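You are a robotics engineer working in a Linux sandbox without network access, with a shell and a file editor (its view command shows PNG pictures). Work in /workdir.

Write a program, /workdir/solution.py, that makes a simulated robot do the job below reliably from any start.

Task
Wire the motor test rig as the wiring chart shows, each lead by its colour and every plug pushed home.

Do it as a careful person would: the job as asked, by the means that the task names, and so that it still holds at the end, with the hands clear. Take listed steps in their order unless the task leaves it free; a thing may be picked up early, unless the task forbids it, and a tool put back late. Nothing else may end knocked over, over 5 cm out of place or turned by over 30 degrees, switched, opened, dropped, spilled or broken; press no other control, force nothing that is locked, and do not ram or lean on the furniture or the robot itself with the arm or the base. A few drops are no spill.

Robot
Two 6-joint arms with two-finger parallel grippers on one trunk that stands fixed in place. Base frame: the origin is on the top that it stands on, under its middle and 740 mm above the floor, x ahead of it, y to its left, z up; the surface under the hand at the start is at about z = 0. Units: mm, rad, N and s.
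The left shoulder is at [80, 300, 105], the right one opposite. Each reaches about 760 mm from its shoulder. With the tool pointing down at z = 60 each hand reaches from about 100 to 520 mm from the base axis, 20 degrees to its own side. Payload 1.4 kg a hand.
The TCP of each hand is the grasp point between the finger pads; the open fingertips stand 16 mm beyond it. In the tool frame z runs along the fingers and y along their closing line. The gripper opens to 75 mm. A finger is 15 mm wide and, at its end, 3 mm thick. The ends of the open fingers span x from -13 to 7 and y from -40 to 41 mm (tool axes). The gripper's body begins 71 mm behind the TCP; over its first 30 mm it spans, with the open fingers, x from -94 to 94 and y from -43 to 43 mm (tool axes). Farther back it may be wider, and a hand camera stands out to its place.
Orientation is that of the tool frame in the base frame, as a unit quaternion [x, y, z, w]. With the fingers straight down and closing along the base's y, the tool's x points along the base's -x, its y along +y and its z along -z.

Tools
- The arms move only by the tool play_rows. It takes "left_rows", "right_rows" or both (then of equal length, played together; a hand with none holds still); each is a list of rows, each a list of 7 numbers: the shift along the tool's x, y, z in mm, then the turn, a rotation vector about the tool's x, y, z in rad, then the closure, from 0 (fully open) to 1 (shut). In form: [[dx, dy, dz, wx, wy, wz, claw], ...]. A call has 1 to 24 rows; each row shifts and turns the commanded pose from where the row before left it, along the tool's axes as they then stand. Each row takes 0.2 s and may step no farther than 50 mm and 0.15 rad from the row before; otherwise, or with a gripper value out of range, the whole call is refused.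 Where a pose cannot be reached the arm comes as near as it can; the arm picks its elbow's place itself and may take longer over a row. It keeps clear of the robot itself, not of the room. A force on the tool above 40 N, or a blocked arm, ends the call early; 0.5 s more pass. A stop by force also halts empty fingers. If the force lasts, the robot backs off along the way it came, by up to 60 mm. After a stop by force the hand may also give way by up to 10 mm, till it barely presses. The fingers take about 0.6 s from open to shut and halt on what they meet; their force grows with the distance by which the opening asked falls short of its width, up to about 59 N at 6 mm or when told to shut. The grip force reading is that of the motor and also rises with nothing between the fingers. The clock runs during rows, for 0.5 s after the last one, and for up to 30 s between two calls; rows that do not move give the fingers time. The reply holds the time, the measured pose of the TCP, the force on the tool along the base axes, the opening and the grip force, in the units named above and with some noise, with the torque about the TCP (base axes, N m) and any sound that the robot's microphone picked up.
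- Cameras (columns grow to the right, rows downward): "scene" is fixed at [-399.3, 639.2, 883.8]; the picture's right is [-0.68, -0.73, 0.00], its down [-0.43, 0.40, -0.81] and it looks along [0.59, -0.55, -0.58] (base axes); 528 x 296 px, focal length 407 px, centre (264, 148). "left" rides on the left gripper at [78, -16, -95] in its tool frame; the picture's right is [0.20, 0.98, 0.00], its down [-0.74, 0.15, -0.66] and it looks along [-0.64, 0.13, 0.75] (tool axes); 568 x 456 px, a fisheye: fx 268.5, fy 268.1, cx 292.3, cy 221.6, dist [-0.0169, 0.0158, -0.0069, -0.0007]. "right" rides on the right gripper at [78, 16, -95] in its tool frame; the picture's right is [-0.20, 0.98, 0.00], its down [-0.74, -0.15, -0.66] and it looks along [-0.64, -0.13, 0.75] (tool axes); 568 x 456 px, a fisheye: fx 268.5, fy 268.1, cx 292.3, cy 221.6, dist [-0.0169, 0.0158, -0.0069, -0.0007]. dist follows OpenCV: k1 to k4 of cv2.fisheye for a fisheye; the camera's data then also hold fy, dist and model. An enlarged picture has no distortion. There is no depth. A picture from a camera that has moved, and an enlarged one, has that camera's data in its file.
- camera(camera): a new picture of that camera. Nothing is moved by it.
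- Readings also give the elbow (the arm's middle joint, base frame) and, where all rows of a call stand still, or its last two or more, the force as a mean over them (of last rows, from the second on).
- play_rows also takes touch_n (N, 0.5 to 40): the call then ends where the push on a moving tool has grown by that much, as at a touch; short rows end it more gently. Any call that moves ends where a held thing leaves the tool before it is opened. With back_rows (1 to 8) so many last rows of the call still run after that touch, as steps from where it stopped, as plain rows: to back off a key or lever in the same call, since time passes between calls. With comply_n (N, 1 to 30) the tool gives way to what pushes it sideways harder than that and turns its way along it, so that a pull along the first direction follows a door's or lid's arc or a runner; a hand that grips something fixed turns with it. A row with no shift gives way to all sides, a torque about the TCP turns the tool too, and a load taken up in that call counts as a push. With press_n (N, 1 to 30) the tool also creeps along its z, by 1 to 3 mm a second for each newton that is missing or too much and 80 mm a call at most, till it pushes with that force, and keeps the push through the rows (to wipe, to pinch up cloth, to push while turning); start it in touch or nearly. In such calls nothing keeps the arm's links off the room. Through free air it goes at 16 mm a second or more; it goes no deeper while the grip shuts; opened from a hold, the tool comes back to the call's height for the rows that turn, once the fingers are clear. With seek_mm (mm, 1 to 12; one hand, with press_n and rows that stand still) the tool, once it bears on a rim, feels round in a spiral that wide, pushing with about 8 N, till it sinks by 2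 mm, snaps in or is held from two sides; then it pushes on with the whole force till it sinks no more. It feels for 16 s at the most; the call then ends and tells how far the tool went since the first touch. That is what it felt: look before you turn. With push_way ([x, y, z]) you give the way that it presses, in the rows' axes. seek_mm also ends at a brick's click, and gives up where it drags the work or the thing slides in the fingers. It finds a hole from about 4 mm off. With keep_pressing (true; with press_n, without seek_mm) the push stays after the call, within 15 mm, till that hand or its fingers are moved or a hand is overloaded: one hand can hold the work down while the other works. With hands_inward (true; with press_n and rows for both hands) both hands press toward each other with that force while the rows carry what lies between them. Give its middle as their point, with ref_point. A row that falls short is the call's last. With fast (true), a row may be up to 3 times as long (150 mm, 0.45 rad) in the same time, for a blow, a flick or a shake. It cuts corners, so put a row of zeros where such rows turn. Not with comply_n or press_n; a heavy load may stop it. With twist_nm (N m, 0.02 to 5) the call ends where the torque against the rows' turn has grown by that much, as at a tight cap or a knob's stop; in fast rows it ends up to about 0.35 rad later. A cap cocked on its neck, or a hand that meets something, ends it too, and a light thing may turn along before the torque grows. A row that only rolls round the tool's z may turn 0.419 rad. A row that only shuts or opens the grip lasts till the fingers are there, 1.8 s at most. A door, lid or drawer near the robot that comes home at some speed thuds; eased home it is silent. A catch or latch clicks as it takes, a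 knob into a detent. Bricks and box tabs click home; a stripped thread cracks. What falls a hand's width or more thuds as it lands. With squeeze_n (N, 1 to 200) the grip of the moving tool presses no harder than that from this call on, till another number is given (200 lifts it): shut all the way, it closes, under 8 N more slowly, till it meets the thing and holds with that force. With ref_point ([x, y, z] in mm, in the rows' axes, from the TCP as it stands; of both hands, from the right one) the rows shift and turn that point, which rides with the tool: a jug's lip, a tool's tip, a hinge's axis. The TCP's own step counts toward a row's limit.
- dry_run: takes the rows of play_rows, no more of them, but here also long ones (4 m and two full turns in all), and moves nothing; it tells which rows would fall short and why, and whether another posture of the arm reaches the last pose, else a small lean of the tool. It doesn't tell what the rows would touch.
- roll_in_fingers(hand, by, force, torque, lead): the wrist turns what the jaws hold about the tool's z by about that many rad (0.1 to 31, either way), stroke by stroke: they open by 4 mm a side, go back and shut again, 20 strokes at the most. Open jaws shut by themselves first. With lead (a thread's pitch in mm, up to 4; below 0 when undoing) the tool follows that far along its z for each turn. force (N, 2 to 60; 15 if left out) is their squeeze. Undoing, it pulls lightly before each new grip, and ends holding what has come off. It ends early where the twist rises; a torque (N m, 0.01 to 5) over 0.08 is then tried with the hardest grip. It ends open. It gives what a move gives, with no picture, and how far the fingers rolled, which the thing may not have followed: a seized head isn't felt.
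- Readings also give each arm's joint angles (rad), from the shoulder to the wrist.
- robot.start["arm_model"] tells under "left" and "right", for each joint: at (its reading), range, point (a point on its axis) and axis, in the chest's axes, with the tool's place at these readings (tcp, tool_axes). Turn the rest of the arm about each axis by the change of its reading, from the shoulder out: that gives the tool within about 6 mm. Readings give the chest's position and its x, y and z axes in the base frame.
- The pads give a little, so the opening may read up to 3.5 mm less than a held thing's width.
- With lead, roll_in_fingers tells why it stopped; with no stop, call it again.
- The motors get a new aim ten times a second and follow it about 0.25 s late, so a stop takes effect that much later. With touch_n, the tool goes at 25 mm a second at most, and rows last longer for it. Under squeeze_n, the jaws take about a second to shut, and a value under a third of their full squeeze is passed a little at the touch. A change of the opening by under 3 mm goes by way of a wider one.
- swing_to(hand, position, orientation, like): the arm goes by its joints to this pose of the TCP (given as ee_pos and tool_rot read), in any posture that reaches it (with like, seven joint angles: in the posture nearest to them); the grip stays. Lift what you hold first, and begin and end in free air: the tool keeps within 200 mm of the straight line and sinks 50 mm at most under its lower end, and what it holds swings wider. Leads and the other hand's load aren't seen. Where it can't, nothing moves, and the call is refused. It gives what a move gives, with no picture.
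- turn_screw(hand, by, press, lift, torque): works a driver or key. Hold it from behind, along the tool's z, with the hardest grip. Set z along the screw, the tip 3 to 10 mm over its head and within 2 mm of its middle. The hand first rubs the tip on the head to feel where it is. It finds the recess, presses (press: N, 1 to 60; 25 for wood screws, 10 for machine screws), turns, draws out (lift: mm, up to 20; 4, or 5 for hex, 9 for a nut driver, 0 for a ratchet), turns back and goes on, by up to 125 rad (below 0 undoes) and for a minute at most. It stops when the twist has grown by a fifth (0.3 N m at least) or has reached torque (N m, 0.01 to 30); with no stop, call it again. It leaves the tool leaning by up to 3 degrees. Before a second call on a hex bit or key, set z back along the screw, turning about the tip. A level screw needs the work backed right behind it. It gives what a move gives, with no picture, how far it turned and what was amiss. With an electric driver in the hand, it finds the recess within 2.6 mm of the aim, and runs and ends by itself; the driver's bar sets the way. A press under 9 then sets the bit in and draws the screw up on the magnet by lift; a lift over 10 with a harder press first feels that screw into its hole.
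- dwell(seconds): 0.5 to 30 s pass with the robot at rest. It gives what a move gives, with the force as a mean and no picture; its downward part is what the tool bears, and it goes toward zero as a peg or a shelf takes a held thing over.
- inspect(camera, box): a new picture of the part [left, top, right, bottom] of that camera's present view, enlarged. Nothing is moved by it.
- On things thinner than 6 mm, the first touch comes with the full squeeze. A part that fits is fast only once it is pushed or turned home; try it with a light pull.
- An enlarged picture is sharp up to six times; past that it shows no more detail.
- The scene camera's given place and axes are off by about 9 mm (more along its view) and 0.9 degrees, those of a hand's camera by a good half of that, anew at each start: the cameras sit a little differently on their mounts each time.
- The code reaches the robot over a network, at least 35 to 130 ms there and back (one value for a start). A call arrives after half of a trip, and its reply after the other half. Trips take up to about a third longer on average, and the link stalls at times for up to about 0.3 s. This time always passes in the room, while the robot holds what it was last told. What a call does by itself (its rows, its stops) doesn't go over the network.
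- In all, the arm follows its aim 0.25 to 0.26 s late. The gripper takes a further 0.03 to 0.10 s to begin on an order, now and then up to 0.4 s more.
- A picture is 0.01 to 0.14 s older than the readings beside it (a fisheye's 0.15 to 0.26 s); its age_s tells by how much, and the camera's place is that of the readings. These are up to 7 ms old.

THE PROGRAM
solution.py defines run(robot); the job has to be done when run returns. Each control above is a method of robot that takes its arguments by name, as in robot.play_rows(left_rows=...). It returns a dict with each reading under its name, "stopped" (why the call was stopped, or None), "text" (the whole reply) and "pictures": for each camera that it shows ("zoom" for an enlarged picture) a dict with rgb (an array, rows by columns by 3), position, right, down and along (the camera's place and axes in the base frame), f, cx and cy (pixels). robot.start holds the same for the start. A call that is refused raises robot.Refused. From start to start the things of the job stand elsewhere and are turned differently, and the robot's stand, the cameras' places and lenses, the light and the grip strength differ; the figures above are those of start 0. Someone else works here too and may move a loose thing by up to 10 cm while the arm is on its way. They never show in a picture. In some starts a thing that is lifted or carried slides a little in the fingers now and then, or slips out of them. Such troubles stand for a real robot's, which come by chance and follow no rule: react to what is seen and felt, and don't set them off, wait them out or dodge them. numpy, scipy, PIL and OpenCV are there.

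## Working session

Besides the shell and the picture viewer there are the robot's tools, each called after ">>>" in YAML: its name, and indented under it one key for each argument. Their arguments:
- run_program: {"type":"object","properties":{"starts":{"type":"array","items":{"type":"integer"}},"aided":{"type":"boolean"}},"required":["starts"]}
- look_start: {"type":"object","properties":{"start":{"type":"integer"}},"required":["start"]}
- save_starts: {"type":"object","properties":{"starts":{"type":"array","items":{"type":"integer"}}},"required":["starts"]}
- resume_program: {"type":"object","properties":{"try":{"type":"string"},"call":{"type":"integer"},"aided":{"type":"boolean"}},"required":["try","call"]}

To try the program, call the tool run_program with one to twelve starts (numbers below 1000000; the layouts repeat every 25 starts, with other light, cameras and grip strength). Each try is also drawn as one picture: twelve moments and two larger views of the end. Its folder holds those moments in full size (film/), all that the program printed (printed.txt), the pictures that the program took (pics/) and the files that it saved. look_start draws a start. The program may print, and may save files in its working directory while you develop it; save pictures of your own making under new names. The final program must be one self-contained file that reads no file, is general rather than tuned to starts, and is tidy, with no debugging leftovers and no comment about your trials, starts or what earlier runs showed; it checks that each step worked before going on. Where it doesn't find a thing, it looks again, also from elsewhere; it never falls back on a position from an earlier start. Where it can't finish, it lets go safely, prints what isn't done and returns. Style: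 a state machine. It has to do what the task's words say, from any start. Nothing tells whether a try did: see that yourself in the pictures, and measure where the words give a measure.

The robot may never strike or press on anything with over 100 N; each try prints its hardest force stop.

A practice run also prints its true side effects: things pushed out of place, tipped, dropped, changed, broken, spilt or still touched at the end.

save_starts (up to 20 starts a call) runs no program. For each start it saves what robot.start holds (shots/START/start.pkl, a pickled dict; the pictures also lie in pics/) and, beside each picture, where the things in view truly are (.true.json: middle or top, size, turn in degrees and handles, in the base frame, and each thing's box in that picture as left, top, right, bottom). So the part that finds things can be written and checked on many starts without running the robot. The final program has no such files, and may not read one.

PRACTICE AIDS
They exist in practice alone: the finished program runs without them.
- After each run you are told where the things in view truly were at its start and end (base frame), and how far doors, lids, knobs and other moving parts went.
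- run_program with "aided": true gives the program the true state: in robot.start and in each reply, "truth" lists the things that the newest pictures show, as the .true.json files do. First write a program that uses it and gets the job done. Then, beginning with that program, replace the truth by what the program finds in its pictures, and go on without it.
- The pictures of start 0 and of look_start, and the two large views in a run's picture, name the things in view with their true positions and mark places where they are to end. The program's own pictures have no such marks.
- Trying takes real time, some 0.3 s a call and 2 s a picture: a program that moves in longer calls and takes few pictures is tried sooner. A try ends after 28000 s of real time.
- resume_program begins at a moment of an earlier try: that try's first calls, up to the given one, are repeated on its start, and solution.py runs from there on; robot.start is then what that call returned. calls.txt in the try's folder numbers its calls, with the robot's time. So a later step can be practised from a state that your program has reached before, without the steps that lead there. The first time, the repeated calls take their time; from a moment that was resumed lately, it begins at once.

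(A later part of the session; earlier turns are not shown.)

```bash
cd /workdir; python3 dev/att.py 017_start1 017_start4 017_start7 2>&1 | cut -c1-230
```

```text
== 017_start1
  47 r yel N    (-13,-610,6) h-1 s-1 0.9 w0*@-20 out28 W9.9 set_down ->(-105,-640) let_go  
  71 r blu m3   (-76,-414,6) h21 s-1 0.9 w0@-20  W9.9 push release gap-0.2 0.7 
 112 r blu cB   (-105,-366,6) h68 s0 0.9 w1@-20  W9.9 push release gap-0.1 0.8 
 153 r gre m2   (-85,-525,7) h10 s-3 0.9 w1@-20  W9.9 push release gap-0.2 0.7 
 193 r gre cC   (-57,-466,6) h10 s-1 0.9 w0@-20  W9.9 push release gap-0.2 0.7 
 231 r yel cA   (-15,-554,6) h-10 s0 0.9 w0@-20  W9.9 push release gap-0.1 0.7 
 276 r yel m1   (-60,-688,6) h-64 s-1 0.9 w9*@-13  W10.0 set_down ->(-80,-520) let_go  
 306 r red N    (-59,-146,6) h-18 s0 0.9 w0*@-20  W9.9 set_down ->(-55,-160) let_go  
 330 r ora tOUT (-20,-244,6) h-42 s0 0.9 w1@-19 out12 W10.9 push release gap0.1 0.8 
 373 r ora cIN  (-96,-254,6) h-55 s1 0.9 w0@-19  W11.1 push release gap0.1 0.8 
 411 r bla c-   (-92,-44,6) h-8 s0 0.9 w0@-20  W9.9 push release gap-0.2 0.8 
 455 l bla s-   (-104,-7,6) h62 s-1 0.8 w0@-20  W9.9 push release gap-0.3 0.8 
 496 r red c+   (-57,-167,6) h-21 s0 0.9 w0@-20  W9.9 push release gap-0.2 0.7 
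 536 l red s+   (-55,-79,6) h68 s0 0.0     
 549 l red s+   (-56,-79,6) h69 s-1 0.9 w9*@-9  W9.9 set_down ->(-80,0) let_go  
 573 l red s+   (-78,14,6) h39 s-1 0.9 w0@-20  W10.5 push release gap-0.2 0.7 
 617 r yel m1   (-61,-505,6) h37 s-8 0.9 w0@-19  W9.9 push release gap0.1 0.7 
     649 inspect
        motor 3 [0.05 0.5 ] 0.73 33
        motor 2 [-0.25 0. ] 0.69 60
        motor 1 [-0.1 0. ] 0.7 74
        controller C [0.05 0. ] 0.7 87
        controller B [-0.1 0. ] 0.74 97
        controller A [-0.1 0. ] 0.71 97
        controller - [0.05 0.5 ] 0.75 114
        controller + [-0.1 0.5] 0.76 117
        controller IN [-1.6 -1. ] 0.46 125
        controller IN [-1.75 -1. ] 0.43 119
        controller IN [-1.15 -0.5 ] 0.45 130
        tester OUT [0.05 0. ] 0.8 142
        supply - [0.35 0. ] 0.79 93
        supply + [ 0.2 -0.5] 0.69 93
     694 search
        controller IN [-1.45 -1. ] 0.43 162
        controller IN [-2.05 -1. ] 0.43 158
        controller IN [-0.7 -1. ] 0.43 155
     724 search
        controller IN [-1.3 -1. ] 0.43 155
        controller IN [-1.75 -1. ] 0.43 152
        controller IN [-1. -1.] 0.44 153
     751 search
        controller IN [-2.35 -1. ] 0.44 145
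        controller IN [-2.05 -1. ] 0.43 155
        controller IN [-1. -1.] 0.43 140
     778 search
        controller IN [-1.75 -0.5 ] 0.45 156
        controller IN [-1.75 -1. ] 0.43 158
        controller IN [-0.85 -0.5 ] 0.44 146
     805 search
        controller IN [-1.9 -1. ] 0.46 149
        controller IN [-1.9 -1. ] 0.44 157
        controller IN [-1. -1.] 0.43 153
     832 search
        controller IN [-1.15 -0.5 ] 0.43 158
        controller IN [-1.9 -1. ] 0.43 155
        controller IN [-1. -0.5] 0.45 113
     859 search
== 017_start4
  64 r blu m3   (-46,-397,6) h-19 s-1 0.9 w0@-20  W9.9 push release gap-0.5 0.7 
 104 r blu cB   (-71,-379,7) h41 s-3 0.9 w0@-20  W9.9 push release gap-0.2 0.7 
 145 r yel cA   (-73,-580,6) h-4 s-1 0.9 w0@-20  W9.8 push release gap-0.1 0.7 
 188 r yel m1   (-47,-664,6) h-59 s-1 0.9 w14cable*@-71 out64 W1.6 set_down ->(-55,-540) let_go  
 212 r yel m1   (-48,-544,8) h3 s-1 0.9 w0@-20  W10.4 push release gap0.2 0.8 
 252 r ora tOUT (-45,-230,6) h-5 s1 0.9 w1@-19 out27 W11.0 push release gap0.7 0.8 
 293 l ora cIN  (-97,-254,6) h-51 s0 0.9 w1@-19  W10.9 push release gap0.1 0.8 
 332 l bla c-   (-46,-31,6) h-24 s0 0.8 w0@-20  W9.8 push release gap-1.4 0.8 
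 376 l bla s-   (-64,-20,5) h44 s0 0.8 w0@-20  W9.8 push release gap-0.3 0.8 
 415 l red s+   (-116,-115,6) h-3 s-1 0.9 w2@-20 out38 W9.8 push release gap-0.2 0.8 
 454 l red c+   (-122,-175,8) h-4 s-1 0.9 w8*@-9  W0.0 let_go  
 476 l red c+   (-126,-206,6) h-62 s0 0.7 w6@-20 out38 W9.8 push release gap-0.3 0.8 
     510 inspect
        supply + [0.05 0. ] 0.75 68
        supply - [ 0.05 -0.5 ] 0.77 85
        tester OUT [-4.6 -1. ] 0.56 105
     528 inspect
        tester OUT [-3.7 -1. ] 0.56 102
     541 inspect
        tester OUT [-4. -1.] 0.55 104
     554 inspect
        tester OUT [-4. -1.] 0.56 106
        controller IN [-3.85 1. ] 0.64 149
     575 inspect
        tester OUT [-3.4 -1. ] 0.47 103
        tester OUT [-4. 1.] 0.57 101
        controller IN [-0.1 0. ] 0.84 168
        controller + [0.05 0. ] 0.73 160
        controller - [0.65 0. ] 0.73 135
        controller A [0.2 0. ] 0.72 157
        controller B [0.35 0. ] 0.74 184
        motor 1 [-0.25 0.5 ] 0.74 155
        motor 3 [-0.1 0.5] 0.73 130
     606 search
 630 r gre m2   (-134,-508,6) h-32 s-1 0.7 w13cable*@-61 out67 W1.7 set_down ->(-80,-700) put_back let_go  
 654 r gre cC   (-100,-459,-3) h-15 s-58 0.3     
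 666 r gre cC   (-96,-459,-11) h-7 s-60 0.4 w10@-11  W2.0 let_go  
 686 r gre m2   (-135,-504,15) h-14 s1 0.9 w13@-13 out32 W10.0 push release gap0.1 0.7 
 725 r gre cC   (-139,-447,6) h154 s0 0.4 w18*@-20 out39 W0.0 let_go  
 748 r gre cC   (-136,-416,6) h63 s-1 0.9 w0@-20  W9.9 push release gap-0.1 0.7 
     780 inspect
        motor 3 [-0.25 0.5 ] 0.72 53
        motor 2 [-0.1 0. ] 0.68 77
        motor 1 [-0.4 0.5] 0.74 66
        controller C [0.05 0. ] 0.69 86
        controller B [-0.1 0. ] 0.75 91
        controller A [0.2 0. ] 0.75 96
        controller - [0.8 0. ] 0.77 93
        controller + [0.05 0. ] 0.73 128
        controller IN [-0.1 0. ] 0.83 123
        tester OUT [-3.55 -1. ] 0.53 104
        supply - [ 0.2 -0.5] 0.78 68
        supply + [0.2 0. ] 0.75 64
== 017_start7
  47 r gre m2   (-21,-510,6) h-2 s0 0.9 w0@-20  W9.9 push release gap-0.3 0.7 
  85 r gre cC   (-20,-449,6) h18 s0 0.9 w1@-20 out19 W9.9 push release gap-0.5 0.7 
 122 r ora tOUT (-96,-241,6) h0 s0 0.9 w0@-19  W10.8 push release gap0.1 0.8 
 162 r ora cIN  (-114,-282,10) h-37 s-8 0.8 w0@-18  W14.5 set_down ->(-80,-220) let_go  
 190 r ora cIN  (-81,-229,9) h-30 s-1 0.8 w0@-19  W10.8 push release gap0.2 0.8 
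 233 r blu m3   (-42,-370,6) h-15 s-1 0.9 w0@-20  W9.9 push release gap-0.3 0.8 
 272 r blu cB   (-80,-390,6) h56 s0 0.9 w0@-20  W9.9 push release gap-0.3 0.8 
 313 r yel cA   (-81,-577,6) h-35 s-1 0.9 w0@-20  W9.9 push release gap-0.1 0.7 
 365 r yel m1   (-75,-667,6) h-53 s0 0.9 w0@-20  W9.9 push release gap-0.1 0.8 
 408 l red s+   (-110,-105,6) h33 s-2 0.9 w0@-20  W9.9 push release gap-0.5 0.7 
 451 r red c+   (-73,-163,6) h-13 s0 0.9 w1@-20  W9.9 push release gap-0.3 0.8 
 498 r bla c-   (-11,-56,6) h13 s0 0.9 w0@-20  W9.9 push release gap-0.2 0.8 
 543 l bla s-   (-12,4,6) h54 s0 0.9 w13cable*@-61 out50 W1.6 set_down ->(-55,-60) let_go  
 567 l bla s-   (-64,-31,5) h43 s0 0.8 w0@-20  W9.9 push release gap-0.1 0.8 
     605 inspect
        supply + [0.35 0. ] 0.75 68
        supply - [0.2 0. ] 0.79 87
        tester OUT [-1.75 -1. ] 0.38 110
        tester OUT [-2.65 -1. ] 0.42 98
        tester OUT [-2.65 -1. ] 0.44 98
        controller IN [-1.3 -0.5] 0.41 137
        controller IN [-1.6 -1. ] 0.46 139
        controller IN [-1.75 -1. ] 0.46 147
        controller + [0.05 0.5 ] 0.74 167
        controller - [0.05 0.5 ] 0.75 151
        controller A [-0.25 0. ] 0.74 131
        controller B [-0.25 0. ] 0.75 111
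        controller C [-0.1 0. ] 0.72 104
        motor 1 [-0.1 0. ] 0.73 70
        motor 2 [-0.1 0. ] 0.7 60
        motor 3 [0.05 0.5 ] 0.75 56
     656 search
        tester OUT [-1.75 -1. ] 0.41 163
        tester OUT [-1.75 -1. ] 0.42 175
        tester OUT [-2.5 -1. ] 0.43 174
        controller IN [-1.6 -0.5] 0.42 136
        controller IN [-1.6 -1. ] 0.46 167
        controller IN [-1.6 -0.5] 0.44 176
     692 search
        tester OUT [-1.9 -1. ] 0.41 166
        tester OUT [-1.75 -1. ] 0.42 176
        tester OUT [-3.1 -1. ] 0.43 172
        controller IN [-1.45 -0.5 ] 0.42 169
        controller IN [-1.75 -1. ] 0.45 154
        controller IN [-1.6 -1. ] 0.45 82
     734 search
        tester OUT [-1.6 -1. ] 0.41 167
        tester OUT [-1.6 -1. ] 0.43 167
        tester OUT [-2.5 -1. ] 0.42 169
        controller IN [-1.45 -0.5 ] 0.43 172
        controller IN [-1.75 -0.5 ] 0.45 174
        controller IN [-1.6 -1. ] 0.43 176
     770 search
        tester OUT [-1.75 -1. ] 0.42 162
        tester OUT [-1.75 -1. ] 0.42 164
        tester OUT [-2.5 -1. ] 0.41 169
        controller IN [-1.3 -0.5] 0.41 169
        controller IN [-1.9 -1. ] 0.46 141
        controller IN [-1.45 -1. ] 0.44 185
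     806 search
        tester OUT [-1.45 -1. ] 0.43 63
        tester OUT [-1.6 -1. ] 0.43 184
        tester OUT [-1.6 -1. ] 0.43 175
        controller IN [-1.6 -1. ] 0.43 168
        controller IN [-1.9 -1. ] 0.47 169
        controller IN [-1.45 -1. ] 0.46 172
     848 search
        tester OUT [-1.6 -1. ] 0.41 166
        tester OUT [-1.75 -1. ] 0.43 172
        tester OUT [-2.35 -0.5 ] 0.45 168
        controller IN [-1.75 -1. ] 0.43 173
        controller IN [-1.75 -0.5 ] 0.44 181
        controller IN [-1.75 -1. ] 0.45 180
     884 search
```

```bash
cd /workdir; cat dev/att.py; ls runs/017_start1 | head -20
```

```text
# one line per attempt
import sys,re
for run in sys.argv[1:]:
    print('==',run); cur=None
    def flush():
        global cur
        if cur: print(cur['head'],cur.get('hover',''),cur.get('way',''),cur.get('past',''),' '.join(cur['st']),cur.get('res',''),cur.get('stop',''))
        cur=None
    for l in open(f'/workdir/runs/{run}/notes.txt'):
        w=l.split()
        if len(w)<4 or not w[0].isdigit(): continue
        if w[3]=='EXC': print('EXC',w[0])
        if w[3]=='STATE':
            if w[4]=='approach':
                flush(); j=''.join(x[0] if k==0 else x for k,x in enumerate(l.split('STOP')[0].split()[6:])); cur=dict(head=f"{w[0]:>4} {w[2]} {w[5][:3]} {j:4}",st=[])
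            elif w[4] in('look_again','choose'): flush()
            elif w[4] in('search','inspect','survey'): flush(); print('    ',w[0],w[4]) if int(w[0])>30 else 0
            elif cur and w[4] not in('grasp','lift','carry','check_grip','line_up'): cur['st'].append(w[4])
        if not cur and w[3]=='seated': print('       ',' '.join(w[4:]))
        if not cur: continue
        if 'STOP' in l and 'stop' not in cur: cur['stop']='STOP@'+w[0]+' '+l.split('STOP')[1].split(':')[1][-28:].strip()[:40]
        num=[float(x) for x in re.findall(r'-?\d+\.?\d*(?:e-?\d+)?',' '.join(w[4:]).split('STOP')[0])]
        if w[3]=='hover': cur['hover']=f"({num[0]:.0f},{num[1]:.0f},{num[2]:.0f}) h{num[3]:.0f} s{num[4]:.0f} {num[6]:.1f}"
        if w[3]=='way': cur['way']=f"w{num[0]:.0f}{'' if w[5]=='True' else 'cable'}{'' if w[6]=='True' else '*'}@{num[1]:.0f}"
        if w[3]=='past' and num[3]>0: cur['past']=f"out{num[3]:.0f}"
        if w[3]=='shut': cur['st'].append(f"W{num[3]:.1f}")
        if w[3]=='spot': cur['st'].append(f"->({num[1]:.0f},{num[2]:.0f})")
        if w[3]=='in' and num[6]<0.62: cur['st'].append('nofit')
        if w[3]=='seated': num=num[-4:]; cur['res']=f"gap{-num[0]:.1f} {num[2]:.1f}"
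    flush()
calls.pkl
calls.txt
film
film.png
looks.pkl
notes.txt
pics
printed.txt
solution.py
```

```bash
cd /workdir; cat dev/sheet.py; grep -n "seated controller IN\|seated tester" runs/017_start1/notes.txt | head -5;  grep -n "seated controller IN\|seated tester" runs/017_start7/notes.txt | head -5; grep -n "seated controller IN\|seated tester" runs/017_start4/notes.txt | head -12; ls runs/017_start1/pics | sed -n 1,10p; grep -i "heard" runs/017_start[147]/calls.txt | cut -c1-200 | head -50
```

```text
# sheet.py run n1 n2 ... | a-b   [-c cols] [-w width] [-k zoom|wide]
import sys,glob,argparse,os
from PIL import Image, ImageDraw
p=argparse.ArgumentParser();p.add_argument('run');p.add_argument('n',nargs='+');p.add_argument('-c',type=int,default=4);p.add_argument('-w',type=int,default=380);p.add_argument('-k',default='');p.add_argument('-o',default='/workdir/tmp/a.png')
p.add_argument('-f',type=int,default=0);p.add_argument('-m',type=int,default=16);p.add_argument('-t',type=float,default=0)
a=p.parse_args()
files=sorted((f for f in glob.glob(f'/workdir/runs/{a.run}/pics/*.png') if not os.path.basename(f).startswith('000')),key=lambda f:int(os.path.basename(f).split('_')[0]))
nums=[int(l.split()[0]) for l in open(f'/workdir/runs/{a.run}/calls.txt') if l.split()[-1] in('camera','inspect')]
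fs=dict(zip(nums,files))
if a.n==['over']: a.n=[str(n) for n in sorted({int(l.split()[0]) for l in open(f'/workdir/runs/{a.run}/notes.txt') if ' over ' in l})][a.f:a.f+a.m]
if a.k: fs={n:f for n,f in fs.items() if ('zoom' in f)==(a.k=='zoom')}
sel=[]
for n in a.n:
    if '-' in n: lo,hi=map(int,n.split('-')); sel+=[k for k in sorted(fs) if lo<=k<=hi]
    else: sel.append(max(k for k in fs if k<=int(n)))
ims=[]
for k in sel:
    im=Image.open(fs[k]).convert('RGB'); im=im if 'scene' in fs[k] else im.rotate(180); im=im.crop((0,int(a.t*im.height),im.width,im.height)) if 'zoom' not in fs[k] else im; im=im.resize((a.w,int(im.height*a.w/im.width)),Image.LANCZOS)
    ImageDraw.Draw(im).text((3,3),f'{k} '+os.path.basename(fs[k]).split('_')[1][:-4],fill=(255,255,0)); ims.append(im)
h=max(i.height for i in ims); W=Image.new('RGB',(a.w*min(a.c,len(ims)),h*((len(ims)+a.c-1)//a.c)))
for k,i in enumerate(ims): W.paste(i,(k%a.c*a.w,k//a.c*h))
W.save(a.o)
328:367 506s r seated tester OUT [-0.1  0. ] 0.83 266 
362:405 556s r seated controller IN [-0.1  0. ] 0.77 241 
577:676 911s r seated controller IN [-1.6 -1. ] 0.46 125 
578:679 912s r seated controller IN [-1.75 -1.  ] 0.43 119 
579:682 914s r seated controller IN [-1.15 -0.5 ] 0.45 130 
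124:156 213s r seated tester OUT [-0.1  0. ] 0.82 315 
188:227 300s r seated controller IN [-0.25  0.5 ] 0.79 308 
491:614 820s l seated tester OUT [-1.75 -1.  ] 0.38 110 
492:617 822s l seated tester OUT [-2.65 -1.  ] 0.42 98 
493:620 824s l seated tester OUT [-2.65 -1.  ] 0.44 98 
229:284 375s r seated tester OUT [-0.7  0.5] 0.76 289 
263:326 432s l seated controller IN [-0.1  0. ] 0.85 239 
424:519 673s l seated tester OUT [-4.6 -1. ] 0.56 105 
427:532 686s l seated tester OUT [-3.7 -1. ] 0.56 102 
430:545 698s l seated tester OUT [-4. -1.] 0.55 104 
433:558 711s l seated tester OUT [-4. -1.] 0.56 106 
434:561 713s l seated controller IN [-3.85  1.  ] 0.64 149 
443:579 739s l seated tester OUT [-3.4 -1. ] 0.47 103 
444:582 740s l seated tester OUT [-4.  1.] 0.57 101 
445:585 742s l seated controller IN [-0.1  0. ] 0.84 168 
603:807 1008s r seated controller IN [-0.1  0. ] 0.83 123 
604:813 1018s l seated tester OUT [-3.55 -1.  ] 0.53 104 
000_left.json
000_left.png
000_right.json
000_right.png
000_scene.json
000_scene.png
003_right.json
003_right.png
006_right.json
006_right.png
```

```bash
cd /workdir; python3 dev/sheet.py 017_start1 405 411 450 455 490 496 530 676 -c 4 -w 480 -t 0.2 -o tmp/a.png; python3 dev/sheet.py 017_start7 227 402 408 445 451 492 498 614 -c 4 -w 480 -t 0.2 -o tmp/b.png;  python3 dev/sheet.py 017_start4 326 370 409 415 448 504 519 561 -c 4 -w 480 -t 0.2 -o tmp/c.png
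```

```text
(no output)
```

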